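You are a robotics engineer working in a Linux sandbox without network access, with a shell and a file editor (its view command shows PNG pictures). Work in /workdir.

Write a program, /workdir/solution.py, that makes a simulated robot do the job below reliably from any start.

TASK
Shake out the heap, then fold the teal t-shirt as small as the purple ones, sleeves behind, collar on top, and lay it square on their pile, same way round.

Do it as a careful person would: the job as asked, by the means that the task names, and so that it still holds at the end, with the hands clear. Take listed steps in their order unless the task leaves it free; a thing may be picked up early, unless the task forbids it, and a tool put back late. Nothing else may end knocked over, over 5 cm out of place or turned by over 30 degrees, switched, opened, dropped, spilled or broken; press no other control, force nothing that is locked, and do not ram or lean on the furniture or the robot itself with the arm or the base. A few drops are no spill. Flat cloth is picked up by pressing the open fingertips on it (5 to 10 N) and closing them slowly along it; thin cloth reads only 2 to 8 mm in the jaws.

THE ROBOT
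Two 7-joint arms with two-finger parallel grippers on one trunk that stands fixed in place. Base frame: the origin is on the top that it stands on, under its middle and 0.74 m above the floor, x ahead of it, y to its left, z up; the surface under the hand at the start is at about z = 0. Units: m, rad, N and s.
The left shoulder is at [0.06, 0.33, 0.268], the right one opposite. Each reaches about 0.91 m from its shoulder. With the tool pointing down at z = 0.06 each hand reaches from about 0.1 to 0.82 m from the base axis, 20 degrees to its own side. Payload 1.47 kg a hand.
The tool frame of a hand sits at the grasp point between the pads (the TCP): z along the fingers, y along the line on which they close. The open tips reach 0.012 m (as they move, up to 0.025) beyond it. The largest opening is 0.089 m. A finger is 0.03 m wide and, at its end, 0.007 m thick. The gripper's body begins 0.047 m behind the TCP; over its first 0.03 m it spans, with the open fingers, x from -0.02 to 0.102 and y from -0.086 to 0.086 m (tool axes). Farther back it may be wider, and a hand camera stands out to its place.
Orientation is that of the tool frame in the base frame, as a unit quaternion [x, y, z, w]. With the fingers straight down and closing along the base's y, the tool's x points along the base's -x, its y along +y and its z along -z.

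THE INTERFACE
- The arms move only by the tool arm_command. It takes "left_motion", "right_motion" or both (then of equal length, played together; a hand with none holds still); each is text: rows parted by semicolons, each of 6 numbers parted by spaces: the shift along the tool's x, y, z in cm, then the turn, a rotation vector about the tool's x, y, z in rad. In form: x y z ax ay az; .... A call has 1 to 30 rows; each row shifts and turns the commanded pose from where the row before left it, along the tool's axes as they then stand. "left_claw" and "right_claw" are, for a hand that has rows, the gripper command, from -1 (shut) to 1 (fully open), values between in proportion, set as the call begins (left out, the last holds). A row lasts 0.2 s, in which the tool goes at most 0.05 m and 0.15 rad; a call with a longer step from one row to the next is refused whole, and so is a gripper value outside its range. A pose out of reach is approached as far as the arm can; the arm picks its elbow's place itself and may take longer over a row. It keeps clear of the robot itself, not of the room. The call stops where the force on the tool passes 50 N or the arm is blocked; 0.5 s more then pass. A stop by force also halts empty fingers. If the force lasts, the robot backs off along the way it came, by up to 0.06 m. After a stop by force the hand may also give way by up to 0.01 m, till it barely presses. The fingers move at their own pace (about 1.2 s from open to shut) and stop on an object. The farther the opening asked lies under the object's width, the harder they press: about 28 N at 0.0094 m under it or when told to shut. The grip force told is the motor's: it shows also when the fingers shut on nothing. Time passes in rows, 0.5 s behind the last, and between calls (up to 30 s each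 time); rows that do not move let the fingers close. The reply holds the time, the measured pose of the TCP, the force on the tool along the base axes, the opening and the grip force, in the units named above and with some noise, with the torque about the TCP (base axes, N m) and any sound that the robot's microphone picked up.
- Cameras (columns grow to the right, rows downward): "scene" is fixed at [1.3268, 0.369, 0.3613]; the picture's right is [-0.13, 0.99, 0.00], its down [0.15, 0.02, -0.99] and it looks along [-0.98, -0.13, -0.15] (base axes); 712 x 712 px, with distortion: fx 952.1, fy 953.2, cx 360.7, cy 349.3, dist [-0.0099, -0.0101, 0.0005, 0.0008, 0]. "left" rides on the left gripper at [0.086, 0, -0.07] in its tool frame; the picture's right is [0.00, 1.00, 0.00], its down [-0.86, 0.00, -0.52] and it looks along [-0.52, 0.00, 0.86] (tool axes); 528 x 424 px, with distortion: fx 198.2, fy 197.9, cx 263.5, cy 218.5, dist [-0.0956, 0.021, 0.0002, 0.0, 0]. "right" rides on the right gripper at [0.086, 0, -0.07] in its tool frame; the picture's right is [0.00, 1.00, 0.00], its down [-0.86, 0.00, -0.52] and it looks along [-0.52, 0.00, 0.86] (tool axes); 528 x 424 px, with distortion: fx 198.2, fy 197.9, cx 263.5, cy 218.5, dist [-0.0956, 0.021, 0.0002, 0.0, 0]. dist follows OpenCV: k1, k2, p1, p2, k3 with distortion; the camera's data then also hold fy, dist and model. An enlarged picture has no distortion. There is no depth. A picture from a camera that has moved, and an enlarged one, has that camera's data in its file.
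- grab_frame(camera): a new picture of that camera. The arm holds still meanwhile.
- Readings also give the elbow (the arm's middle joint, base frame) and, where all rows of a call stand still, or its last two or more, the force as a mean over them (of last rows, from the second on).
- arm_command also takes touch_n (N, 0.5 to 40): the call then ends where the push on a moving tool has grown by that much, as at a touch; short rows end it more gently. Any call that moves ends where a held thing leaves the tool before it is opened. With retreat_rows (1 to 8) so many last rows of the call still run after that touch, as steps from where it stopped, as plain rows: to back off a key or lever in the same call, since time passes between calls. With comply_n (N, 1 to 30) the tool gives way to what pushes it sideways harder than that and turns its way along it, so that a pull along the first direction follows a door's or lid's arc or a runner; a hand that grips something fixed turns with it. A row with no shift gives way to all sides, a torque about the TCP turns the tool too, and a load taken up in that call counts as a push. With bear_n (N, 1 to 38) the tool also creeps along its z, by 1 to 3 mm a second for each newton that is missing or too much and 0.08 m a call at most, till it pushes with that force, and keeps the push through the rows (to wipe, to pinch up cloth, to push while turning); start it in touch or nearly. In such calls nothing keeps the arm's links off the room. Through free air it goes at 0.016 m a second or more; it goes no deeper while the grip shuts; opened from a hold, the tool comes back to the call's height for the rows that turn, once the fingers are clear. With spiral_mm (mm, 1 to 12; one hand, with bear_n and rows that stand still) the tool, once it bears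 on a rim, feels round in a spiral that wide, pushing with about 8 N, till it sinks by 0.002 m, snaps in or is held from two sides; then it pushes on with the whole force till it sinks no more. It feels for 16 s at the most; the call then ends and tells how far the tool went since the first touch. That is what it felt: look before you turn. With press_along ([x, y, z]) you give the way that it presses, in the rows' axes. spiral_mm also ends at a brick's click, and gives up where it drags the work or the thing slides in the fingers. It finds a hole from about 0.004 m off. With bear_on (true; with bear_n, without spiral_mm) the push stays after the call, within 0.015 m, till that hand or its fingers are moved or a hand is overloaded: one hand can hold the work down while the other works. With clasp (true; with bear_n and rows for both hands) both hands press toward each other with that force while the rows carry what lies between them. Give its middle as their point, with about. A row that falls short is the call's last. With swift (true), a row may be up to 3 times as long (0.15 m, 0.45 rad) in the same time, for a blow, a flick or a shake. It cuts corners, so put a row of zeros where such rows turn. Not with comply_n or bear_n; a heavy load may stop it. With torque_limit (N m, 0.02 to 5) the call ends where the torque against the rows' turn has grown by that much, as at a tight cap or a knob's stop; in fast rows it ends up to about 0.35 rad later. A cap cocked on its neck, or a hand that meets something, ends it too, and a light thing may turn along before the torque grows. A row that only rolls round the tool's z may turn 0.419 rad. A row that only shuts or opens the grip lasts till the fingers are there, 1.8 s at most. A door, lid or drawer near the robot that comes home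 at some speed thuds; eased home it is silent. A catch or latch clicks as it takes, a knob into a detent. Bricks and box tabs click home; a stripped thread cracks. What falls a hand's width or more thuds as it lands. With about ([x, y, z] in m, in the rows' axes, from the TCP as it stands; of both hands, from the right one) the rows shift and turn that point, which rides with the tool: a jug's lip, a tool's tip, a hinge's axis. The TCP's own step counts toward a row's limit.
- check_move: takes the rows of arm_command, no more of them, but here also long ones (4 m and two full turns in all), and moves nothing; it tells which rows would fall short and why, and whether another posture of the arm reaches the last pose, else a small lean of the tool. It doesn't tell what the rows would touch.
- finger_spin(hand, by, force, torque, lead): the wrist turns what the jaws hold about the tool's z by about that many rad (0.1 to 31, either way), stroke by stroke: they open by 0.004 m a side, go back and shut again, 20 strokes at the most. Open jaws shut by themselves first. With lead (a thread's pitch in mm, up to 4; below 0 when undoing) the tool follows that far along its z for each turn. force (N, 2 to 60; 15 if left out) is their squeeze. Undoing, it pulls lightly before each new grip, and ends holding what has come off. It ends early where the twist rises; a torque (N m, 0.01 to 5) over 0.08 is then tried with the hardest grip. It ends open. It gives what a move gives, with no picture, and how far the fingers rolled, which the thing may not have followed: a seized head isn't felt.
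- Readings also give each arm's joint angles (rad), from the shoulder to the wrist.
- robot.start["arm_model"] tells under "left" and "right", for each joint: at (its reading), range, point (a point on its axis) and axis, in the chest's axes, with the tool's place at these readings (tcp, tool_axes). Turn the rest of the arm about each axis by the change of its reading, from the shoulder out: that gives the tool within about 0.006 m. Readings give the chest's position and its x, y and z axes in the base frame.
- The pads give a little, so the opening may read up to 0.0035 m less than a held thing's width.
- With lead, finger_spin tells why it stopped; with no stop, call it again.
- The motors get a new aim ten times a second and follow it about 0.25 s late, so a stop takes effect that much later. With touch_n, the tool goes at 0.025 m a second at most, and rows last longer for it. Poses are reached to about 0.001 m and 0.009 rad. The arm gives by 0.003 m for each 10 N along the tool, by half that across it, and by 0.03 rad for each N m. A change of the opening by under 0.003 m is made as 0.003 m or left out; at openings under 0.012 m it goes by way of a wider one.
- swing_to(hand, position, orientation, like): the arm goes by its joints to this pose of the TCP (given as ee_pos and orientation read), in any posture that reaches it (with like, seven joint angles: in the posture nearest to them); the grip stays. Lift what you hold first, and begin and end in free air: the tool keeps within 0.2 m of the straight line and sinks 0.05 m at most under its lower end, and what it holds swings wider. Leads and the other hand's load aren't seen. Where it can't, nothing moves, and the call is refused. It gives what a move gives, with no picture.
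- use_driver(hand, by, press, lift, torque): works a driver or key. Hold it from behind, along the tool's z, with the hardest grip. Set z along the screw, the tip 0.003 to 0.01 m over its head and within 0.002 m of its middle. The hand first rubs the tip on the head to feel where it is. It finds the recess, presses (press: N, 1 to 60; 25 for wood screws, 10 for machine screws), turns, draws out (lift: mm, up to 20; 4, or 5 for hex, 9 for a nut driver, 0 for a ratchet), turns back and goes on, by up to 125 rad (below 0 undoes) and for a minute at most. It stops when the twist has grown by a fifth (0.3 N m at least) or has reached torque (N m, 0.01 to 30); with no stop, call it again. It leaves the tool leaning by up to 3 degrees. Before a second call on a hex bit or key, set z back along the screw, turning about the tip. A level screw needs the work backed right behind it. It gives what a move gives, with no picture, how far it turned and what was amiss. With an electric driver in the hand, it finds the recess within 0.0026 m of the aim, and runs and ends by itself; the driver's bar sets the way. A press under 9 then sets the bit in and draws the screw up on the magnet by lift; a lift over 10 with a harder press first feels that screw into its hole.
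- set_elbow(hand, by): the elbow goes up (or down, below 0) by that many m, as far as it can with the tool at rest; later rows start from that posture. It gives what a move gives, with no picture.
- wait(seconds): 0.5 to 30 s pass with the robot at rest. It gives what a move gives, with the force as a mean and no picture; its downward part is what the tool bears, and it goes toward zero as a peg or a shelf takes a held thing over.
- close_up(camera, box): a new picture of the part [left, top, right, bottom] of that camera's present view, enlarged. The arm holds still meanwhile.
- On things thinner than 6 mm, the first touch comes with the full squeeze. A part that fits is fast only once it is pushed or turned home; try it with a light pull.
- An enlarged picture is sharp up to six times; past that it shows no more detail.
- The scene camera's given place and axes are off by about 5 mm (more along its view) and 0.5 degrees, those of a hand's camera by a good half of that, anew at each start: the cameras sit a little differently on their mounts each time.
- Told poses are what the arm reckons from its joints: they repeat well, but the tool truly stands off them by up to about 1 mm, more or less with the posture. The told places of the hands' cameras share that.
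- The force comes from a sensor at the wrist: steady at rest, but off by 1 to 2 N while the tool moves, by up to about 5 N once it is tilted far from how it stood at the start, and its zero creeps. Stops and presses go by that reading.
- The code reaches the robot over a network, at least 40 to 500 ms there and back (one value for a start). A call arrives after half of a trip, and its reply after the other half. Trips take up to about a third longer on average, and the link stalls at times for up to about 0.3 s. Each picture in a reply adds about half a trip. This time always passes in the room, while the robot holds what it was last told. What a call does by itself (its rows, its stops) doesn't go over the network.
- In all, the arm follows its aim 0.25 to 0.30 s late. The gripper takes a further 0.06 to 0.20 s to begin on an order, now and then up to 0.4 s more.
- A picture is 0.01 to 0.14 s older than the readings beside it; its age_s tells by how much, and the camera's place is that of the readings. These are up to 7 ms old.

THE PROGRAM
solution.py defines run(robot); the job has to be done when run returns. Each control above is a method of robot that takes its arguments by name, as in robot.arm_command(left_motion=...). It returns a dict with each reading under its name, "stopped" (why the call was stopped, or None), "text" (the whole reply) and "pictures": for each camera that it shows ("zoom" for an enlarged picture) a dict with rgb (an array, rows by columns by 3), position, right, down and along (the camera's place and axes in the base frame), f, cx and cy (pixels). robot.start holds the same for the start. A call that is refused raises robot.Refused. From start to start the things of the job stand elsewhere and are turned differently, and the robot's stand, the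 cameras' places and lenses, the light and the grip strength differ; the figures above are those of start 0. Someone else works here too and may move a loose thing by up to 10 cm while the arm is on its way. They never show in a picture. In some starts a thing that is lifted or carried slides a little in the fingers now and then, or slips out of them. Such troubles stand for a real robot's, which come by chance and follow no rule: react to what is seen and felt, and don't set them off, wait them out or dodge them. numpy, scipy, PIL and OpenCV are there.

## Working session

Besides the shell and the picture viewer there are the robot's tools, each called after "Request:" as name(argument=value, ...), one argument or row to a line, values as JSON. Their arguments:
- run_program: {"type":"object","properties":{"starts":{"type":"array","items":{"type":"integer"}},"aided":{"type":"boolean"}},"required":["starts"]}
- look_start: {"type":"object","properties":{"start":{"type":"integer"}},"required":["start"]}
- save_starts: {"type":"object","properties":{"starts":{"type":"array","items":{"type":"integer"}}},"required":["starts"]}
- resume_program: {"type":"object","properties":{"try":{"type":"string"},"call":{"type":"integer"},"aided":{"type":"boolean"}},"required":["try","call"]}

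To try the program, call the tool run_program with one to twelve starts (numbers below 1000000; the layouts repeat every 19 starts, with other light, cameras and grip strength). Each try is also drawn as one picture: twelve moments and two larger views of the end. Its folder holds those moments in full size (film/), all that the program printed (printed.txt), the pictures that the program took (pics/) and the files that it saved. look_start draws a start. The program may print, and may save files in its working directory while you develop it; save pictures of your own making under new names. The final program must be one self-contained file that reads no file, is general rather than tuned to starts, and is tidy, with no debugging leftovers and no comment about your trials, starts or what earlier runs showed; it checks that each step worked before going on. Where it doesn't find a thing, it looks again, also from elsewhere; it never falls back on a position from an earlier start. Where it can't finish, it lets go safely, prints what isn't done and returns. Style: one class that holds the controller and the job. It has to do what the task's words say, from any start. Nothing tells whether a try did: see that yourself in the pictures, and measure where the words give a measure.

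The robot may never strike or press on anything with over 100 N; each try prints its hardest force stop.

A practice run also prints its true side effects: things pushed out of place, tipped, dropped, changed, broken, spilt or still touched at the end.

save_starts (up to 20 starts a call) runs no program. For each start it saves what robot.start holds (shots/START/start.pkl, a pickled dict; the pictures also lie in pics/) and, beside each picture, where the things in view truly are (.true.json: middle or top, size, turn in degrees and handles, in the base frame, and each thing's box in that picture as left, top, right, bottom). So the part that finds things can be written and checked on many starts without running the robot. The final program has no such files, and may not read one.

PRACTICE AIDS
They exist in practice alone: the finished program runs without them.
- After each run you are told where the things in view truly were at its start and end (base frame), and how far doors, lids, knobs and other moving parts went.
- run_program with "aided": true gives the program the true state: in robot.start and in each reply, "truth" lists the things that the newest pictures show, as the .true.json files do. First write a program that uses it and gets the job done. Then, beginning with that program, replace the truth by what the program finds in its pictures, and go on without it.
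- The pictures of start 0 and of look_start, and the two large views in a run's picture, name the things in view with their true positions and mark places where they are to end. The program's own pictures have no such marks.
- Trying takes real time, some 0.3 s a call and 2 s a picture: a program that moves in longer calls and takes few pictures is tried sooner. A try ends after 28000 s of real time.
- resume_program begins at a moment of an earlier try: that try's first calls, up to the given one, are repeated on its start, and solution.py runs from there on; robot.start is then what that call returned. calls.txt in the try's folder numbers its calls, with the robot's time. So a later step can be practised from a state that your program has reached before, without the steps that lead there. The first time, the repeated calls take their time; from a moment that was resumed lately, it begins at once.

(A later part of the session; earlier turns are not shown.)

```bash
cd /workdir; cat -n w/d_job.py
```

```text
     1	    # ---------------------------------------------------------------- opening the heap
     2	
     3	    def trail(self, hand):
     4	        """Lifts the shirt that one hand holds, shakes it and trails it over the table, so that it lies at length."""
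     5	        far, near = self.site.trail if hand == MAIN else (0.36 + 0.45j, 0.35 + 0.3j)
     6	        way = ([(0.33, 0.56), (0, 0.52), (0.44, 0.22), (0.81, 0.08), (1, 0.04)], [(1, 0.56), (0.2, 0.4), (1, 0.08)])
     7	        top, *down = ({hand: Pose(xy, z, self.heading(hand, xy))}
     8	                      for xy, z in ((far + k * (near - far), z) for k, z in way[hand]))
     9	        start = self.pose(hand)
    10	        self.move({hand: start._replace(z=np.clip(start.z + 0.12, 0.15, 0.5))}, top, pace=0.075)
    11	        self.shake()
    12	        self.move(*down, pace=0.06)
    13	        self.last, self.dragged_to = "drag", self.pose(hand).xy
    14	        self.release({hand: 0.025 * unit(near - far)})
    15	
    16	    def drag(self, grip):
    17	        self.pinch({MAIN: (self.pinch_pose(MAIN, *grip), grip.inward)})
    18	        self.trail(MAIN)
    19	
    20	    def take_off_pile(self):
    21	        """Lifts the shirt straight off the pile and lays it on the table."""
    22	        points = self.look_on_pile().points
    23	        xy = points[np.argmin(abs(points - self.pile.middle))]
    24	        pose = self.pinch_pose(AID, xy, 1j)._replace(z=PILE_Z + TOUCH_Z + 0.012)
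    25	        self.pinch({AID: (pose, 1j)})
    26	        self.move({AID: pose._replace(z=0.45)})
    27	        self.trail(AID)
    28	
    29	    def spread(self, grips, span, landing, length=0.35, tuck=False):
    30	        """Lifts the shirt with both hands, span apart, shakes it out and lays it down while the hands come in.
    31	
    32	        It hangs down by length. With tuck, the main hand turns its corner in before it lets go.
    33	        """
    34	        up, end, angle = np.pi / 2, landing[0], deg(landing[1])
    35	        line = up + wrap(np.angle(grips[MAIN].xy - grips[AID].xy) - up)
    36	        twist = {h: 0.6 * wrap(line + np.pi * (h == MAIN) - np.angle(grip.inward)) for h, grip in grips.items()}
    37	        spin = {h: (line - angle - twist[h]) / 2 - deg(30) * (h == AID) for h in grips}
    38	        self.pinch({h: (self.pinch_pose(h, *grip, spin[h]), grip.inward) for h, grip in grips.items()})
    39	        start = {h: self.pose(h) for h in grips}
    40	
    41	        def both(xy, z, direction, width=None):
    42	            places = {AID: xy, MAIN: xy + (width or span) * cis(direction)}
    43	            yaws = {h: start[h].yaw + twist[h] + direction - line for h in places}
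    44	            yaws[AID] = np.clip(yaws[AID], deg(-70), deg(105))
    45	            yaws[MAIN] = np.clip(yaws[MAIN], deg(-95), deg(165))
    46	            return {h: Pose(places[h], z, yaws[h], self.shy(h, places[h])) for h in places}
    47	
    48	        hang, gap = 0.48 + 0.3j, min(self.gap() + 0.035, span)
    49	        self.move({h: Pose(pose.xy + 0.04 * (pose.xy.real < 0.4), 0.12, pose.yaw) for h, pose in start.items()},
    50	                  both((start[AID].xy + hang - 0.5j * gap) / 2 + 0.05, 0.3, (line + up) / 2, gap - 0.015),
    51	                  both(hang - 0.5j * gap, 0.52, up, gap), pace=0.075)
    52	        if gap < span - 0.01:
    53	            with suppress(RuntimeError):        # the hands part till the cloth is taut
    54	                self.move(both(hang - 0.5j * span, 0.52, up), touch_n=6)
    55	            span = self.gap()
    56	        self.shake()
    57	        if self.site is AT_EDGE:                # the edge strokes the shirt flat as it is drawn over it
    58	            far, bend, height, power = self.edge + 0.095 + 0.25j, end + 0.26 * cis(angle - up), 0.11, 3
    59	            self.move(both(far - 0.03j, 0.38, up), both(far, height, up), pace=0.075)
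    60	        else:                                   # drawn aslant, its shoulder trails outward and comes open
    61	            far = end + (self.edge - end.real) * complex(1, np.tan(angle - deg(112)))
    62	            bend, height, power = (far + end) / 2, length + 0.02, 1
    63	            self.move(both(far, height, up))
    64	        way = {k: (1 - k) ** 2 * far + 2 * k * (1 - k) * bend + k * k * end for k in (0.25, 0.5, 0.75, 1)}
    65	        self.move(*(both(xy, 0.036 + (height - 0.036) * abs((xy - end) / (far - end)) ** power,
    66	                         up + (angle - up) * min(k / 0.75, 1)) for k, xy in way.items()))
    67	        outward = cis(angle - tuck * deg(96))
    68	        if tuck:
    69	            self.arc(self.pose(MAIN).xy + 0.09 * outward)
    70	        self.release({AID: -0.02 * cis(angle), MAIN: 0.025 * outward})
    71	
    72	    @staticmethod
    73	    def shy(hand, xy):
    74	        """The lean that keeps a low hand's wrist away from the nearer shoulder."""
    75	        to_base = min((base - xy for base in BASE), key=abs)
    76	        return unit(to_base) * np.clip(((0.33, 0.25)[hand] - abs(to_base)) / WRIST, 0, 0.5)
    77	
    78	    def can_take(self, aid, main):
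    79	        """Whether the two hands can pinch these places together."""
    80	        return (aid is not None and main is not None
    81	                and abs(aid.xy - BASE[AID]) < FAR and abs(aid.xy - BASE[MAIN]) > 0.2
    82	                and all(self.inside(g.xy) > 0.012 and self.beside_board(g.xy) > 0.02 for g in (aid, main))
    83	                and abs(main.xy - BASE[MAIN]) > 0.26 and abs(main.xy - aid.xy) > 0.2
    84	                and main.xy.imag > aid.xy.imag - 0.12)
    85	
    86	    def spread_by_side(self, plan, fit, side):
    87	        """Spreads the shirt by a sleeve and the hem corner below it, if both lie free."""
    88	        tip, corner = (self.free_corner(plan, fit, on_side(point, side)) for point in (TIP, HEM))
    89	        if tip is None or self.covered(fit, on_side(HEM, side)):
    90	            return False
    91	        for height in (0.02, 0.045, 0.07):
    92	            point = on_side(HEM + height, side)
    93	            flat = along(point - MIDDLE, fit.normal) < fit.offset - 0.045
    94	            hem = self.edge_grip(plan, fit, point, 1j * side) if flat else corner
    95	            if self.can_take(tip, hem):
    96	                self.last = "side"
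    97	                self.spread({AID: tip, MAIN: hem}, abs(TIP - HEM - height) - 0.005, self.site.side, 0.46)
    98	                return True
    99	        return False
   100	
   101	    def spread_by_ends(self, near, far, span, kind):
   102	        """Spreads the shirt by two opposite corners, if the hands can take them."""
   103	        if not self.can_take(near, far):
   104	            return False
   105	        self.last = kind
   106	        self.spread({AID: near, MAIN: far}, span, self.site.ends)
   107	        return True
   108	
   109	    def open_further(self):
   110	        """One step from a heap toward a shirt that lies open; tells whether it is there."""
   111	        plan = self.look()
   112	        last, self.last = self.last, None
   113	        clear = plan._replace(points=plan.points[(abs(plan.points - BASE[MAIN]) > 0.25)
   114	                                                 & (self.beside_board(plan.points) > 0.04)
   115	                                                 & (self.inside(plan.points) > 0.005)])
   116	        if self.beside_board(plan.points.mean()) < 0 or len(clear.points) < 100:
   117	            self.take_off_pile()
   118	            return False
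   119	        if last == "drag":
   120	            far = self.far_end(plan, self.dragged_to)
   121	            near = self.far_end(plan, far.xy)
   122	            length = abs(far.xy - near.xy)
   123	            if length < 0.4 or not self.spread_by_ends(near, far, min(length - 0.01, 0.48), "ends"):
   124	                self.drag(far)
   125	            return False
   126	        fit = self.fit_creased(plan)
   127	        if fit.score > 0.85:
   128	            if any(self.spread_by_side(plan, fit, side) for side in (1, -1)):
   129	                return True
   130	            tips = [self.free_corner(plan, fit, on_side(TIP, side)) for side in (1, -1)]
   131	            if last != "sleeves" and any(self.spread_by_ends(*tips[::k], 0.46, "sleeves") for k in (1, -1)):
   132	                return False
   133	            tips = [tip for tip in tips if tip and abs(tip.xy - BASE[MAIN]) > 0.27]
   134	            if tips:
   135	                self.drag(min(tips, key=lambda tip: tip.xy.imag))
   136	                return False
   137	        self.drag(self.far_end(clear, plan.points.mean()))
   138	        return False
   139	
   140	    # ---------------------------------------------------------------- folding
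   141	
   142	    def fit_hem(self, plan, fit, toward):
   143	        """How the pattern lies round the far hem corner, with the side seam running from there toward a point."""
   144	        corner = self.corner(plan, fit.origin + fit.axis * HEM, fit.axis * cis(deg(135)), 0.15)
   145	        if corner is None:
   146	            raise RuntimeError("the hem is not where it belongs")
   147	        return Fit(corner.xy - unit(toward - corner.xy) * HEM, unit(toward - corner.xy))
   148	
   149	    def survey(self, least_score):
   150	        """Finds the shirt lying with its far side open.
   151	
   152	        Returns a plan, how the pattern lies round the collar and round the far hem corner, and whether that is flat.
   153	        """
   154	        plan = self.look()
   155	        axes = cis(deg([self.site.side[1] - 165, self.site.turn[1] - 195, self.site.fold[1] - 187]))
   156	        guesses = (Fit(plan.points.mean() - axis * (MIDDLE + 0.02j), axis) for axis in axes)
   157	        top = max((self.fit_outline(plan, guess, FAR_TOP) for guess in guesses), key=lambda fit: fit.score)
   158	        if top.score < least_score:
   159	            raise RuntimeError("the shirt does not lie open")
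   160	        armpit = top.origin + top.axis * ARMPIT
   161	        hem = self.fit_hem(plan, top, armpit)
   162	        missing = abs(ARMPIT - HEM) - abs(armpit - hem.origin - hem.axis * HEM)
   163	        hem = self.fit_outline(plan, hem, FAR_FOOT)
   164	        return plan, top, hem, missing < 0.018 and top.score > 0.87 and hem.score > 0.8
   165	
   166	    def near_edge(self, plan, fit, height):
   167	        """Where the shirt's near edge is, across the pattern, at this height over the hem."""
   168	        return along(self.border(plan, fit.origin + fit.axis * height, -1j * fit.axis) - fit.origin, 1j * fit.axis)
   169	
   170	    def fold_first_side(self):
   171	        """Lifts the shirt by the line of a side fold, so that this side hangs down behind it.
   172	
   173	        The shirt comes down turned over, with the fold toward the robot; this is repeated till it lies on its face.
   174	        """
   175	        plan, top, hem, flat = self.survey(0.87)
   176	        face_up = self.print_area(plan) > 0.0006
   177	        for _ in range(6):
   178	            folding, face_up = face_up and flat, not face_up
   179	            point = SHOULDER if folding else NEAR_NECK
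   180	            grips = {AID: self.edge_grip(plan, top, point, 1), MAIN: self.edge_grip(plan, hem, HEM + 0.02, 1j)}
   181	            if not self.can_take(grips[AID], grips[MAIN]):
   182	                break
   183	            landing = self.site.fold if folding else self.site.turn
   184	            self.spread(grips, abs(point - HEM - 0.02) - 0.02, landing, tuck=folding)
   185	            plan, top, hem, flat = self.survey(0.75)
   186	            near = self.near_edge(plan, top, 0.36), self.near_edge(plan, hem, 0.05)
   187	            if folding and flat and np.allclose(np.add(near, WIDTH / 2), (0.005, 0), atol=0.025):
   188	                return plan, top, hem
   189	        raise RuntimeError("the first side is not folded straight")
   190	
   191	    def arc(self, end, twist=0.0):
   192	        """Carries the held edge over to end, low enough not to pull on the cloth that stays."""
   193	        start = self.pose(MAIN)
   194	        turns = np.linspace(0, np.pi, 9)[1:]
   195	        self.move(*({MAIN: Pose(start.xy + k * (end - start.xy), start.z + k * (0.036 - start.z) + rise,
   196	                                start.yaw + k * twist)} for k, rise in
   197	                    zip((1 - np.cos(turns)) / 2, (0.4 * abs(end - start.xy) + 0.01) * np.sin(turns))))
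   198	
   199	    def turn_in(self, grip, end, outward):
   200	        """Folds an edge over to end, where it is to point outward."""
   201	        self.pinch({MAIN: (self.pinch_pose(MAIN, *grip, deg(-20)), grip.inward)})
   202	        self.arc(end, np.angle(outward / grip.inward))
   203	        self.release({MAIN: 0.025 * outward})
   204	
   205	    def fold_second_side(self, plan, top, hem):
   206	        """Folds the far side in, first the sleeve and then the hem; returns how the strip lies."""
   207	        near = self.near_edge(plan, top, 0.36), self.near_edge(plan, hem, 0.05)
   208	        foot = hem.origin + hem.axis * 1j * near[1]
   209	        axis = unit(top.origin + top.axis * complex(0.36, near[0]) - foot)
   210	        width = 0.75 * WIDTH - near[0] / 2
   211	        crease = foot + 1j * width * axis
   212	
   213	        def mirrored(fit, point):
   214	            return crease + axis * np.conj((fit.origin + fit.axis * point - crease) / axis)
   215	
   216	        cuff, outward = np.linspace(TIP, CUFF, 11)[2:-1], -1j * unit(CUFF - TIP)
   217	        cuff = cuff[min(np.count_nonzero(self.inside(top.origin + top.axis * cuff) < 0.015), len(cuff) - 1)]
   218	        self.turn_in(self.edge_grip(plan, top, cuff, outward),
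   219	                     mirrored(top, cuff - outward * PINCH / 2) + 0.026j * axis, axis * np.conj(outward))
   220	        plan = self.look()
   221	        moved = self.fit_hem(plan, hem, crease + axis * (ARMPIT.real - 0.02j))
   222	        self.turn_in(self.edge_grip(plan, moved, HEM + 0.02, 1j),
   223	                     hem.origin + hem.axis * (0.015 + 0.02j), -1j * axis)
   224	        plan = self.look()
   225	        strip = self.fit_outline(plan, Fit(foot + 0.5j * width * axis, axis),
   226	                                 OUTLINE.real + 1j * np.clip(OUTLINE.imag, -WIDTH / 2, WIDTH / 2))
   227	        if strip.score < 0.65:
   228	            raise RuntimeError("the sides are not folded in")
   229	        return plan, strip
   230	
   231	    def take_end(self, plan, middle, axis, sides, bite):
   232	        """Pinches the end of the folded shirt that axis points to, with both hands side by side.
   233	
   234	        Returns the point of the middle line between the hands, and a maker of poses that carry this point.
   235	        """
   236	        spots, apart = {}, {h: 1j * APART[int(side > 0)] for h, side in sides.items()}
   237	        for h, side in sides.items():
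   238	            xy = self.border(plan, middle + 1j * side * axis, axis) + (0.018 - bite) / 2 * axis
   239	            yaw = self.heading(h, xy) + wrap(np.angle(1j * axis) - self.heading(h, xy))
   240	            lean = (apart[h] - SCOOP) * axis
   241	            radial = self.within_reach(h, Pose(xy, TOUCH_Z, yaw, lean)).lean - lean
   242	            spots[h] = Pose(xy, TOUCH_Z, yaw, lean + 1.3 * abs(radial) * 1j * axis), -axis
   243	        self.pinch(spots, bite + 0.018, 0.5 * (sides[MAIN] > 0))
   244	        start = {h: self.pose(h) for h in spots}
   245	        here = middle + axis * np.mean([along(pose.xy - middle, axis) for pose in start.values()])
   246	        offsets = {h: (pose.xy - here) / axis for h, pose in start.items()}
   247	
   248	        def both(xy, z, direction=axis, lean=0.0, flip=1.0):
   249	            places = {h: xy + direction * complex(flip * offset.real, offset.imag) for h, offset in offsets.items()}
   250	            shy = max((self.shy(h, place + (0.028j * np.sign(sides[h]) - WRIST * lean) * direction)
   251	                       for h, place in places.items()), key=abs)
   252	            yaws = {h: np.clip(start[h].yaw + np.angle(direction / axis), *self.heading(h, place) + deg([-160, 160]))
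   253	                    for h, place in places.items()}
   254	            return {h: Pose(places[h], z, yaws[h], direction * (lean + apart[h]) + shy) for h in places}
   255	
   256	        return here, both
   257	
   258	    def fold_in_half(self, plan, strip):
   259	        """Takes both shoulders, draws the strip into reach, short of the board, and lays the collar on the hem."""
   260	        axis = strip.axis
   261	        hems = strip.origin + axis * np.arange(0.04, 0.35, 0.005)
   262	        landings, creases = hems - axis * (0.04 + 0.075j), hems + axis * (MIDDLE + 0.012)
   263	        reach = abs(landings - BASE[AID])
   264	        room = ((self.inside(creases + axis * (0.5j * WIDTH - 0.012)) > 0.015)
   265	                & (np.minimum(*(self.beside_board(creases + axis * y) for y in (-0.08j, 0.08j))) > 0.02))
   266	        hem = hems[np.argmax((landings.real > 0.19) & ((reach < 0.7) | ((reach < FAR - 0.01) & ~room)))]
   267	        here, both = self.take_end(plan, strip.origin + axis * 0.3, axis, {AID: -0.07, MAIN: 0.07}, 0.026)
   268	        length = along(here - strip.origin, axis)
   269	        end = NECK.real - length - 0.072
   270	        self.move(both(here + 0.02 * axis, 0.07), both(hem + (length - 0.02) * axis, 0.11))
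   271	        self.move(*(both(hem + (forward + 0.008j) * axis, z, flip=flip) for forward, z, flip in
   272	                    ((0.29, 0.18, 0.5), (0.18, 0.19, 0), (0.09, 0.15, -1), (end + 0.02, 0.09, -1), (end, 0.045, -1))))
   273	        self.release({h: -0.03 * axis for h in (AID, MAIN)})
   274	        self.park(AID)
   275	
   276	    def lay_on_pile(self, toward_crease):
   277	        """Takes the folded shirt by its crease and draws it onto the pile."""
   278	        self.find_pile()
   279	        way = self.pile.way
   280	        pile = self.pile.middle - (0.006 + 0.011j) * way
   281	        plan = self.look()
   282	        packet = self.packet(plan, self.is_teal)
   283	        axis = toward_crease * cis(wrap(np.angle(packet.way / toward_crease), np.pi / 2))
   284	        if abs(packet.size - self.pile.size) > 0.06 or not packet.picture:
   285	            raise RuntimeError("the shirt is not folded to size")
   286	        across = along(plan.points - packet.middle, 1j * axis)[along(plan.points - packet.middle, axis) > 0.07]
   287	        centre, half = (across.max() + across.min()) / 2, max(np.ptp(across) / 2 - 0.022, 0.066)
   288	        facing = np.sign(way.real)              # so that the arms do not cross, and the wrists stay off the trunk
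   289	        here, both = self.take_end(plan, packet.middle + 1j * centre * axis, axis,
   290	                                   {AID: -facing * half, MAIN: facing * half}, 0.042)
   291	        turned = way * cis(deg(2))
   292	        self.move(both(here - 0.02 * axis, 0.1), both(here - 0.08 * axis, 0.22),
   293	                  both(here - 0.1 * axis, 0.33), both(pile + 0.02 * way, 0.34, turned, -0.15 * facing))
   294	        self.move(*(both(pile - 0.1 * way, z, turned, -0.3 * facing) for z in (0.31, 0.245)))
   295	        pile -= 0.033 * way * (facing < 0)      # fingers that lean ahead draw the shirt on as they leave
   296	        self.move(*(both(pile + forward * way, PILE_Z + z, turned, -lean * facing) for forward, z, lean in
   297	                    ((-0.045, 0.155, 0.3), (0.01, 0.105, 0.3), (0.055, 0.068, 0.3), (0.091, 0.042, 0.4))))
   298	        self.release({h: 0.04 * way for h in (AID, MAIN)})
   299	
   300	    def flaws(self):
   301	        """What may be amiss with the shirt on the pile, each as a share of what can pass."""
   302	        plan = self.look_on_pile()
   303	        local, half = (plan.points - self.pile.middle) / self.pile.way, self.pile.size / 2
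   304	        tips, bulk = np.array([np.sort(along(local, way))[[-1, -400]] for way in (1, -1, 1j, -1j)]).T
   305	        over = tips - [half.real, half.real, half.imag, half.imag]
   306	        corners = np.add.outer(tips[:2], tips[2:]) - [[np.sort(along(local, x + y))[-10] for y in (1j, -1j)]
   307	                                                      for x in (1, -1)]
   308	        packet = self.packet(plan, self.is_teal)
   309	        aside = packet.picture * np.sign(along(packet.way, self.pile.way)) - self.pile.picture.real
   310	        purple = (self.places(self.is_purple(plan.rgb)) - self.pile.middle) / self.pile.way
   311	        beyond = np.maximum(abs(purple.real) - half.real, abs(purple.imag) - half.imag)
   312	        return {"lies on a pile that has shifted": np.count_nonzero((beyond > 0.008) & (beyond < 0.06)) / 300,
   313	                "lies off the pile's edges": max(abs(over)) / 0.021,
   314	                "is not of the pile's size": max(abs(over[::2] + over[1::2])) / 0.022,
   315	                "has cloth sticking out": max((tips - bulk) / [0.022, 0.025, 0.022, 0.022]),
   316	                "is not square": corners.max() / 0.05,
   317	                "does not have its collar in its place": max(abs(aside.real) / 0.025, abs(aside.imag) / 0.02)}
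   318	
   319	    # ---------------------------------------------------------------- the job
   320	
   321	    def recover(self):
   322	        """Frees both hands; cloth that hangs from one of them is first laid down on the table."""
   323	        hanging = [h for h in sorted(self.holding) if self.read(h, "width") > EMPTY and self.pose(h).z > 0.05]
   324	        self.holding, self.last = set(hanging[:1]), None
   325	        for hand in {AID, MAIN} - self.holding:
   326	            with suppress(RuntimeError, self.robot.Refused):
   327	                self.release({hand: 0j})
   328	                if hanging:
   329	                    self.swing(hand, PARK[hand])
   330	        for hand in hanging[:1]:
   331	            try:
   332	                self.trail(hand)
   333	            except (RuntimeError, self.robot.Refused):
   334	                with suppress(RuntimeError, self.robot.Refused):
   335	                    self.release({hand: 0j})
   336	
   337	    def step(self):
   338	        """Does the next thing that the shirt needs; tells whether there is more to do."""
   339	        if self.edge is None:
   340	            self.find_site()
   341	            if self.edge < 0.5:
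   342	                self.undone = "is not folded, as there is no room ahead to spread it"
   343	            return self.edge >= 0.5
   344	        if self.pile is None:
   345	            self.find_pile()
   346	        self.undone = "is not folded and laid on the pile"
   347	        if not self.open_further():
   348	            return True
   349	        plan, strip = self.fold_second_side(*self.fold_first_side())
   350	        self.fold_in_half(plan, strip)
   351	        self.lay_on_pile(strip.axis)
   352	        leeway = 0.92 + 0.25 * min(self.reply["time"] / LAST_REDO, 1) ** 2
   353	        self.undone = " and ".join(flaw for flaw, share in self.flaws().items() if share > leeway)
   354	        return bool(self.undone) and self.reply["time"] < LAST_REDO
   355	
   356	    def run(self):
   357	        busy = True
   358	        while busy and self.reply["time"] < LAST_STEP:
   359	            try:
   360	                busy = self.step()
   361	            except (RuntimeError, ValueError, self.robot.Refused):
   362	                self.recover()
   363	        for hand in (AID, MAIN):
   364	            with suppress(RuntimeError, self.robot.Refused):
   365	                self.park(hand)
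   366	        if self.undone:
   367	            print(f"Not done: the teal t-shirt {self.undone}.")
   368	
   369	
   370	def run(robot):
   371	    ShirtFolder(robot).run()
```

```bash
cd /workdir; sed -n '/def spread(self/,/def shy/p' w/old032/d_job.py; cat w/old032/a_head.py | grep -A3 AT_WALL; cat w/tail.py; cat w/x5.py; cat w/lg2.sh; ls runs | tail -30; cat tmp/ends.py
```

```text
    def spread(self, grips, span, landing, length=0.35, tuck=False):
        """Lifts the shirt with both hands, span apart, shakes it out and lays it down while the hands come in.

        It hangs down by length. With tuck, the main hand turns its corner in before it lets go.
        """
        up, end, angle = np.pi / 2, landing[0], deg(landing[1])
        line = up + wrap(np.angle(grips[MAIN].xy - grips[AID].xy) - up)
        twist = {h: 0.6 * wrap(line + np.pi * (h == MAIN) - np.angle(grip.inward)) for h, grip in grips.items()}
        spin = {h: (line - angle - twist[h]) / 2 - deg(30) * (h == AID) for h in grips}
        self.pinch({h: (self.pinch_pose(h, *grip, spin[h]), grip.inward) for h, grip in grips.items()})
        start = {h: self.pose(h) for h in grips}

        def both(xy, z, direction, width=None):
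            places = {AID: xy, MAIN: xy + (width or span) * cis(direction)}
            yaws = {h: start[h].yaw + twist[h] + direction - line for h in places}
            yaws[AID] = np.clip(yaws[AID], deg(-70), deg(105))
            yaws[MAIN] = np.clip(yaws[MAIN], deg(-95), deg(165))
            return {h: Pose(places[h], z, yaws[h], self.shy(h, places[h])) for h in places}

        hang, gap = 0.48 + 0.3j, min(self.gap() + 0.035, span)
        self.move({h: Pose(pose.xy + 0.04 * (pose.xy.real < 0.4), 0.12, pose.yaw) for h, pose in start.items()},
                  both((start[AID].xy + hang - 0.5j * gap) / 2 + 0.05, 0.3, (line + up) / 2, gap - 0.015),
                  both(hang - 0.5j * gap, 0.52, up, gap), pace=0.075)
        if gap < span - 0.01:
            with suppress(RuntimeError):        # the hands part till the cloth is taut
                self.move(both(hang - 0.5j * span, 0.52, up), touch_n=6)
            span = self.gap()
        self.shake()
        if self.site is AT_EDGE:                # the edge strokes the shirt flat as it is drawn over it
            far, height, power = self.edge + 0.095 + 0.25j, 0.11, 3
            self.move(both(far - 0.03j, 0.38, up), both(far, height, up), pace=0.075)
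        else:
            far, height, power = complex(self.edge, end.imag), length + 0.02, 1
            self.move(both(far, height, up))
        bend = end + 0.26 * cis(angle - up)
        way = {k: (1 - k) ** 2 * far + 2 * k * (1 - k) * bend + k * k * end for k in (0.25, 0.5, 0.75, 1)}
        self.move(*(both(xy, 0.036 + (height - 0.036) * abs((xy - end) / (far - end)) ** power,
                         up + (angle - up) * min(k / 0.75, 1)) for k, xy in way.items()))
        outward = cis(angle - tuck * deg(96))
        if tuck:
            self.arc(self.pose(MAIN).xy + 0.09 * outward)
        self.release({AID: -0.02 * cis(angle), MAIN: 0.025 * outward})

    @staticmethod
    def shy(hand, xy):
AT_WALL = Site(0.36 + 0.36j, (0.56 + 0.58j, 0.31 + 0.16j),
               (0.23 + 0.115j, 90), (0.16 + 0.21j, 85), (0.22 + 0.16j, 92), (0.26 + 0.16j, 103))
PILE_Z = 0.051
BOARD = 0.155 + 0.135j              # half the board's length and width


# ======================= dev tail
import pickle, time, traceback, builtins, os
np.set_printoptions(precision=3, suppress=True, linewidth=170)
DRY = globals().get("DRY", False)
_log = None if DRY else open("log.txt", "a")
def log(*a): builtins.print(*a, file=_log, flush=True)
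def fmt(x):
    if isinstance(x, Plan): return "plan"
    if isinstance(x, Grip): return "G(%s in%.0f)" % (fmt(x.xy), np.degrees(np.angle(x.inward)))
    if isinstance(x, Fit): return "Fit(O=%s th=%.0f n=%.0f off=%.3f sc=%.3f)" % (fmt(x.origin), np.degrees(np.angle(x.axis)), np.degrees(np.angle(x.normal)), x.offset, x.score)
    if isinstance(x, Pose): return "(%.3f,%.3f,%.3f y%.0f l%.0f@%.0f)" % (x.xy.real, x.xy.imag, x.z, np.degrees(x.yaw), np.degrees(abs(x.lean)), np.degrees(np.angle(x.lean)))
    if isinstance(x, complex): return "(%.3f,%.3f)" % (x.real, x.imag)
    if isinstance(x, float): return "%.3f" % x
    if isinstance(x, dict): return "{" + " ".join("%s:%s" % (k, fmt(v)) for k, v in x.items()) + "}"
    if isinstance(x, (list, tuple)): return "[" + " ".join(fmt(v) for v in x) + "]"
    if isinstance(x, np.ndarray) and x.size > 8: return "arr%s" % (x.shape,)
    return str(x)
class Spy:
    def __init__(s, robot): s.r = robot; s.start = robot.start; s.Refused = robot.Refused; s.n = 0; s.t0 = time.time(); s.last = robot.start; s.k = 0
    def __getattr__(s, name):
        def f(**a):
            try: r = getattr(s.r, name)(**a)
            except s.Refused as e: log("  REFUSED", name, str(e)[:300]); raise
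            s.n += 1
            if "left_ee_pos" in r: s.last = r
            hs = [h for h in ("left", "right") if h + "_motion" in a or a.get("hand") == h]
            for h in hs:
                log("  #%d t=%.1f/%.0f %s %s p=%s F=%s w=%.4f e=%s q=%s" % (s.n, r["time"], time.time() - s.t0, name[:3], h[0], np.array(r[h + "_ee_pos"]), np.round(r[h + "_contact_force"], 1), r[h + "_width"], np.round(r[h + "_elbow"], 2), np.round(r[h + "_joint angles"], 1)))
            if r.get("stopped"): log("  STOPPED", r["stopped"])
            if name in ("close_up", "grab_frame"):
                pic = next(iter(r["pictures"].values())); s.k += 1
                if not DRY: pickle.dump(dict(pic=pic, truth=r.get("truth"), n=s.n, cam=a["camera"], read={k: v for k, v in s.last.items() if k not in ("pictures", "text")}), open("v_%02d.pkl" % s.k, "wb"))
                t = [o for o in r.get("truth") or [] if "teal" in o["name"]]
                log("  #%d PIC v_%02d %s" % (s.n, s.k, a["camera"]), {k: t[0][k] for k in ("own_corners", "neck", "top_z", "lies_open")} if t else "")
            return r
        return f
def trace(name, ret=False):
    f = getattr(ShirtFolder, name)
    def g(self, *a, **k):
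        if not ret: log(">", name, fmt(list(a)), fmt(k) if k else "")
        try: r = f(self, *a, **k)
        except (RuntimeError, self.robot.Refused) as e: log("! %s failed: %s" % (name, str(e)[:200])); raise
        if ret: log("=", name, fmt(r))
        return r
    setattr(ShirtFolder, name, g)
for _n in "drag trail spread fold_first_side fold_second_side fold_in_half lay_on_pile take_off_pile recover pinch".split():
    if hasattr(ShirtFolder, _n): trace(_n)
for _n in "fit_creased fit_outline packet flaws near_edge print_area survey".split(): trace(_n, True)
def main(f): f.run()

FLAGS = set()
def FLAG(n): return n in FLAGS
LAST_STEP = 600
_flaws = ShirtFolder.flaws
def _f(self):
    r = _flaws(self)
    log("* pile", fmt(list(self.pile)), self.side, self.edge)
    self.robot.close_up(camera="scene", box=[0, 380, 360, 640]) if self.side > 0 else self.robot.grab_frame(camera="scene")
    return r
ShirtFolder.flaws = _f
_sh = ShirtFolder.release
def _r(self, outward):
    if self.side < 0 and len(outward) == 2 and self.pose(AID).z > 0.08: self.robot.grab_frame(camera="scene")
    _sh(self, outward)
ShirtFolder.release = _r
def main(f): f.run()
#!/bin/bash
/workdir/w/lg.sh "$@" | sed 's/lies on a pile that has shifted/shift/; s/lies off the pile.s edges/edges/; s/is not of the pile.s size/size/; s/has cloth sticking out/out/; s/is not square/sq/; s/does not have its collar in its place/collar/; s/FOLD_FIRST_SIDE/F1/g; s/FOLD_SECOND_SIDE n[-0-9.]* n[-0-9.]*/F2/g; s/FOLD_IN_HALF/HALF/g; s/LAY_ON_PILE/LAY/g' | grep -v '^ \* pile.*[0-9]$' | cut -c1-1500
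030_start55
030_start74
030_start93
031_start28
032_start28
033_start112
033_start131
033_start150
033_start22
033_start23
033_start24
033_start31
033_start32
033_start33
033_start34
033_start35
033_start37
034_start7
035_start169
035_start188
035_start207
035_start26
035_start42
035_start43
035_start47
035_start49
035_start50
035_start51
035_start52
035_start54
# pictures of the shirt on the pile, in the measured pile's frame
exec(open('/workdir/dev/off.py').read())
sys.path.insert(0,'/workdir/dev'); from mont import mont
def side_of(dd): return -1 if int(dd.split('start')[1].split('/')[0])%19==17 else 1
def view(d,mid,way,z,W=300,half=0.17,side=1):
    F.side=side; plan=F.plan(d['pic'],F.is_teal,z)
    g=np.add.outer(np.linspace(-half,half,W),1j*np.linspace(-half,half,W))
    pic=d['pic']; P=np.stack([(mid+way*g).real,side*(mid+way*g).imag,np.full(g.shape,z)],-1)-pic['position']
    x,y,dp=P@np.array(pic['right']),P@np.array(pic['down']),P@np.array(pic['along'])
    im=cv2.remap(pic['rgb'],(pic['cx']+pic['f']*x/dp).astype('f'),(pic['cy']+pic['f']*y/dp).astype('f'),cv2.INTER_LINEAR)
    gm=np.median(plan.rgb[plan.mask][:,1]); o=np.clip((im[:,:,::-1]*130./gm-110)*1.7+110,0,255).astype(np.uint8).copy()
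    return o,lambda q:(int(((q-mid)/way).imag/half*W/2+W/2),int(((q-mid)/way).real/half*W/2+W/2))
def cplx(l): return [complex(float(a),float(b)) for a,b in re.findall(r'\((-?[\d.]+),(-?[\d.]+)\)',l)]
def finals(run):
    for dd in sorted(glob.glob('runs/%s_start*'%run),key=lambda s:int(s.split('start')[1])):
      last=None
      for l in open(dd+'/log.txt'):
        m=re.search(r'PIC (v_\d+)',l)
        if m: last=dd+'/'+m[1]+'.pkl'
        if l.startswith('* pile'): yield last,Packet(*cplx(l)[:4]),side_of(dd)
if __name__=='__main__':
  ims=[]
  for run in sys.argv[1:]:
    for last,pile,side in finals(run):
        o,px=view(ld(last),pile.middle,pile.way,0.06,400,side=side)
        cv2.rectangle(o,px(pile.middle-pile.way*(0.1145+0.0945j)),px(pile.middle+pile.way*(0.1145+0.0945j)),(255,255,255),1)
        cv2.putText(o,nm(last),(3,13),0,0.45,(0,255,255),1); ims.append(o)
  mont(ims,'/workdir/tmp/a.jpg',4,400,400)
```

```bash
cd /workdir; cat tmp/cal.py; for r in 030 033 035; do python3 tmp/cal.py $r; done
```

```text
exec(open('/workdir/tmp/ends.py').read().rsplit("if __name__",1)[0])
def meas(plan,pile,col):
    local=(plan.points-pile.middle)/pile.way; ends=[along(local,w) for w in (1,-1,1j,-1j)]
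    out=np.array([e.max()-np.sort(e)[-400] for e in ends]); pk=F.packet(plan,col)
    size=np.array([np.ptp(local.real),np.ptp(local.imag)])
    corners=[(along(local,1*np.sign(w.real)).max()+along(local,1j*np.sign(w.imag)).max()-np.sort(along(local,w))[-10])/2**.5 for w in (1+1j,1-1j,-1+1j,-1-1j)]
    return 'size %s out %s fill %.3f corners %s turn %.0f print %s'%(size,out,len(local)*CELL**2/size.prod(),np.array(corners),np.degrees(np.angle(pk.way/pile.way)),np.round(pk.picture,3))
for run in sys.argv[1:]:
    for last,pile,side in finals(run):
        F.side=side; k=int(last[-6:-4]); 
        print(nm(last),meas(F.plan(ld(last)['pic'],F.is_teal,PILE_Z+0.016),pile,F.is_teal))
        for j in range(k-1,0,-1):
            d=ld(last[:-6]+'%02d.pkl'%j)
            if d['cam']==('right' if side>0 else 'left'): print('        purple',meas(F.plan(d['pic'],F.is_purple,PILE_Z-0.008),pile,F.is_purple)); break
030_s19/v_16 size [0.211 0.192] out [0.011 0.017 0.014 0.01 ] fill 0.913 corners [0.007 0.014 0.017 0.021] turn 1 print (0.048+0.005j)
        purple size [0.209 0.173] out [0.019 0.017 0.011 0.011] fill 0.874 corners [0.015 0.018 0.018 0.018] turn -0 print (0.053-0.006j)
030_s20/v_21 size [0.212 0.194] out [0.014 0.017 0.016 0.016] fill 0.864 corners [0.018 0.019 0.028 0.022] turn 2 print (0.044-0.013j)
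        purple size [0.21  0.175] out [0.02  0.017 0.011 0.011] fill 0.850 corners [0.016 0.018 0.018 0.018] turn -0 print (0.053-0.005j)
030_s21/v_17 size [0.221 0.185] out [0.014 0.018 0.012 0.013] fill 0.889 corners [0.016 0.016 0.015 0.024] turn -2 print (0.047+0.002j)
        purple size [0.207 0.175] out [0.039 0.017 0.011 0.011] fill 0.725 corners [0.012 0.016 0.018 0.018] turn 0 print (0.054-0.006j)
030_s25/v_16 size [0.209 0.185] out [0.014 0.017 0.011 0.01 ] fill 0.911 corners [0.016 0.012 0.011 0.02 ] turn -2 print (0.051+0.001j)
        purple size [0.214 0.177] out [0.017 0.017 0.009 0.013] fill 0.882 corners [0.014 0.02  0.018 0.02 ] turn -0 print (0.055-0.004j)
030_s27/v_15 size [0.211 0.19 ] out [0.015 0.015 0.012 0.012] fill 0.899 corners [0.017 0.017 0.009 0.026] turn -3 print (0.052-0j)
        purple size [0.213 0.177] out [0.016 0.016 0.01  0.012] fill 0.895 corners [0.015 0.019 0.018 0.019] turn -0 print (0.053-0.005j)
030_s28/v_12 size [0.219 0.189] out [0.016 0.023 0.011 0.019] fill 0.834 corners [0.014 0.019 0.021 0.039] turn 3 print (0.055+0.011j)
        purple size [0.212 0.176] out [0.018 0.017 0.011 0.011] fill 0.874 corners [0.015 0.019 0.019 0.019] turn -0 print (0.054-0.006j)
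030_s29/v_17 size [0.227 0.195] out [0.017 0.018 0.01  0.01 ] fill 0.898 corners [0.012 0.021 0.013 0.024] turn -2 print (0.05-0.002j)
        purple size [0.215 0.179] out [0.018 0.017 0.01  0.013] fill 0.865 corners [0.014 0.02  0.019 0.021] turn 0 print (0.055-0.005j)
030_s30/v_15 size [0.232 0.205] out [0.015 0.028 0.014 0.016] fill 0.797 corners [0.022 0.015 0.032 0.057] turn 3 print (0.016-0.013j)
        purple size [0.213 0.177] out [0.016 0.017 0.011 0.011] fill 0.892 corners [0.015 0.018 0.018 0.018] turn -0 print (0.054-0.007j)
030_s55/v_19 size [0.211 0.21 ] out [0.016 0.014 0.021 0.012] fill 0.845 corners [0.029 0.028 0.034 0.021] turn 2 print (0.057-0.026j)
        purple size [0.223 0.183] out [0.018 0.018 0.013 0.009] fill 0.883 corners [0.021 0.014 0.023 0.02 ] turn -0 print (0.058+0.001j)
030_s74/v_19 size [0.216 0.2  ] out [0.014 0.017 0.021 0.012] fill 0.860 corners [0.027 0.021 0.028 0.016] turn 0 print (0.051-0.017j)
        purple size [0.217 0.191] out [0.02  0.015 0.017 0.011] fill 0.827 corners [0.024 0.018 0.025 0.017] turn 0 print (0.057-0j)
033_s22/v_17 size [0.218 0.191] out [0.012 0.015 0.01  0.012] fill 0.924 corners [0.009 0.014 0.015 0.031] turn -1 print (0.049+0.004j)
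        purple size [0.213 0.177] out [0.017 0.017 0.01  0.011] fill 0.891 corners [0.015 0.018 0.018 0.018] turn -0 print (0.054-0.006j)
033_s23/v_17 size [0.23  0.224] out [0.015 0.022 0.022 0.017] fill 0.796 corners [0.024 0.025 0.04  0.045] turn -2 print (0.035-0.004j)
        purple size [0.216 0.179] out [0.019 0.017 0.01  0.011] fill 0.859 corners [0.015 0.018 0.019 0.019] turn 0 print (0.054-0.006j)
033_s24/v_14 size [0.241 0.207] out [0.02  0.02  0.019 0.013] fill 0.833 corners [0.027 0.023 0.025 0.025] turn -2 print (0.041-0.008j)
        purple size [0.218 0.182] out [0.016 0.018 0.01  0.012] fill 0.886 corners [0.015 0.02  0.019 0.021] turn -0 print (0.056-0.005j)
033_s31/v_12 size [0.224 0.193] out [0.016 0.019 0.013 0.018] fill 0.854 corners [0.018 0.018 0.013 0.032] turn -5 print (0.051+0.002j)
        purple size [0.214 0.176] out [0.02  0.018 0.01  0.012] fill 0.850 corners [0.014 0.019 0.019 0.02 ] turn -0 print (0.055-0.006j)
033_s31/v_27 size [0.221 0.191] out [0.014 0.015 0.011 0.011] fill 0.916 corners [0.016 0.016 0.011 0.023] turn -3 print (0.046+0.005j)
        purple size [0.212 0.177] out [0.02  0.016 0.01  0.012] fill 0.857 corners [0.014 0.019 0.018 0.019] turn -0 print (0.054-0.005j)
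033_s33/v_12 size [0.226 0.212] out [0.017 0.017 0.015 0.017] fill 0.841 corners [0.015 0.024 0.026 0.036] turn -4 print (0.051+0.007j)
        purple size [0.216 0.179] out [0.017 0.018 0.01  0.012] fill 0.878 corners [0.015 0.019 0.019 0.02 ] turn -0 print (0.055-0.005j)
033_s34/v_15 size [0.232 0.197] out [0.016 0.022 0.013 0.012] fill 0.871 corners [0.013 0.02  0.027 0.031] turn -3 print (0.049-0.003j)
        purple size [0.217 0.179] out [0.019 0.017 0.011 0.01 ] fill 0.877 corners [0.015 0.018 0.019 0.019] turn 0 print (0.054-0.007j)
033_s35/v_15 size [0.237 0.195] out [0.013 0.029 0.015 0.01 ] fill 0.851 corners [0.017 0.013 0.028 0.034] turn -2 print (0.026+0.004j)
        purple size [0.215 0.178] out [0.018 0.018 0.01  0.011] fill 0.878 corners [0.015 0.019 0.019 0.02 ] turn 0 print (0.055-0.005j)
033_s37/v_16 size [0.234 0.19 ] out [0.014 0.022 0.011 0.011] fill 0.889 corners [0.018 0.018 0.015 0.029] turn -2 print (0.047+0.002j)
        purple size [0.214 0.177] out [0.019 0.018 0.011 0.011] fill 0.869 corners [0.015 0.018 0.019 0.019] turn -0 print (0.054-0.006j)
033_s112/v_17 size [0.224 0.18 ] out [0.012 0.018 0.016 0.011] fill 0.895 corners [0.019 0.015 0.019 0.021] turn -3 print (0.041-0.003j)
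        purple size [0.213 0.178] out [0.018 0.016 0.013 0.009] fill 0.880 corners [0.02  0.012 0.02  0.018] turn -0 print (0.055+0.001j)
033_s150/v_28 size [0.225 0.185] out [0.012 0.019 0.017 0.014] fill 0.847 corners [0.023 0.018 0.022 0.023] turn -4 print (0.043-0.008j)
        purple size [0.217 0.179] out [0.018 0.017 0.014 0.009] fill 0.881 corners [0.021 0.013 0.022 0.018] turn -0 print (0.056+0.001j)
035_s42/v_15 size [0.219 0.18 ] out [0.015 0.017 0.013 0.011] fill 0.894 corners [0.016 0.019 0.014 0.024] turn -3 print (0.046+0.002j)
        purple size [0.207 0.174] out [0.042 0.017 0.01  0.012] fill 0.711 corners [0.012 0.016 0.019 0.019] turn -0 print (0.054-0.006j)
035_s47/v_15 size [0.224 0.185] out [0.013 0.02  0.01  0.013] fill 0.902 corners [0.013 0.017 0.014 0.026] turn -0 print (0.046-0.001j)
        purple size [0.213 0.177] out [0.022 0.017 0.011 0.012] fill 0.836 corners [0.015 0.02  0.019 0.019] turn -0 print (0.05-0.006j)
035_s49/v_13 size [0.213 0.18 ] out [0.01  0.016 0.009 0.013] fill 0.934 corners [0.009 0.008 0.013 0.025] turn -1 print (0.043+0.008j)
        purple size [0.211 0.175] out [0.019 0.017 0.011 0.011] fill 0.874 corners [0.015 0.019 0.018 0.018] turn -0 print (0.053-0.006j)
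035_s50/v_13 size [0.213 0.192] out [0.011 0.02  0.01  0.014] fill 0.905 corners [0.013 0.017 0.016 0.027] turn 3 print (0.045-0.003j)
        purple size [0.215 0.178] out [0.016 0.018 0.01  0.012] fill 0.904 corners [0.014 0.019 0.018 0.02 ] turn 0 print (0.054-0.005j)
035_s51/v_27 size [0.224 0.21 ] out [0.017 0.018 0.016 0.015] fill 0.849 corners [0.022 0.018 0.028 0.032] turn -4 print (0.056-0.015j)
        purple size [0.214 0.177] out [0.018 0.017 0.01  0.011] fill 0.882 corners [0.015 0.019 0.018 0.019] turn -0 print (0.054-0.006j)
035_s52/v_18 size [0.232 0.176] out [0.012 0.025 0.01  0.012] fill 0.892 corners [0.015 0.012 0.014 0.029] turn 1 print (0.044-0.009j)
        purple size [0.212 0.176] out [0.018 0.017 0.01  0.012] fill 0.876 corners [0.014 0.019 0.018 0.02 ] turn -0 print (0.054-0.005j)
035_s54/v_17 size [0.233 0.191] out [0.014 0.022 0.013 0.013] fill 0.869 corners [0.016 0.014 0.018 0.032] turn -3 print (0.048+0.001j)
        purple size [0.212 0.176] out [0.018 0.017 0.011 0.012] fill 0.875 corners [0.015 0.019 0.018 0.019] turn -0 print (0.054-0.006j)
```

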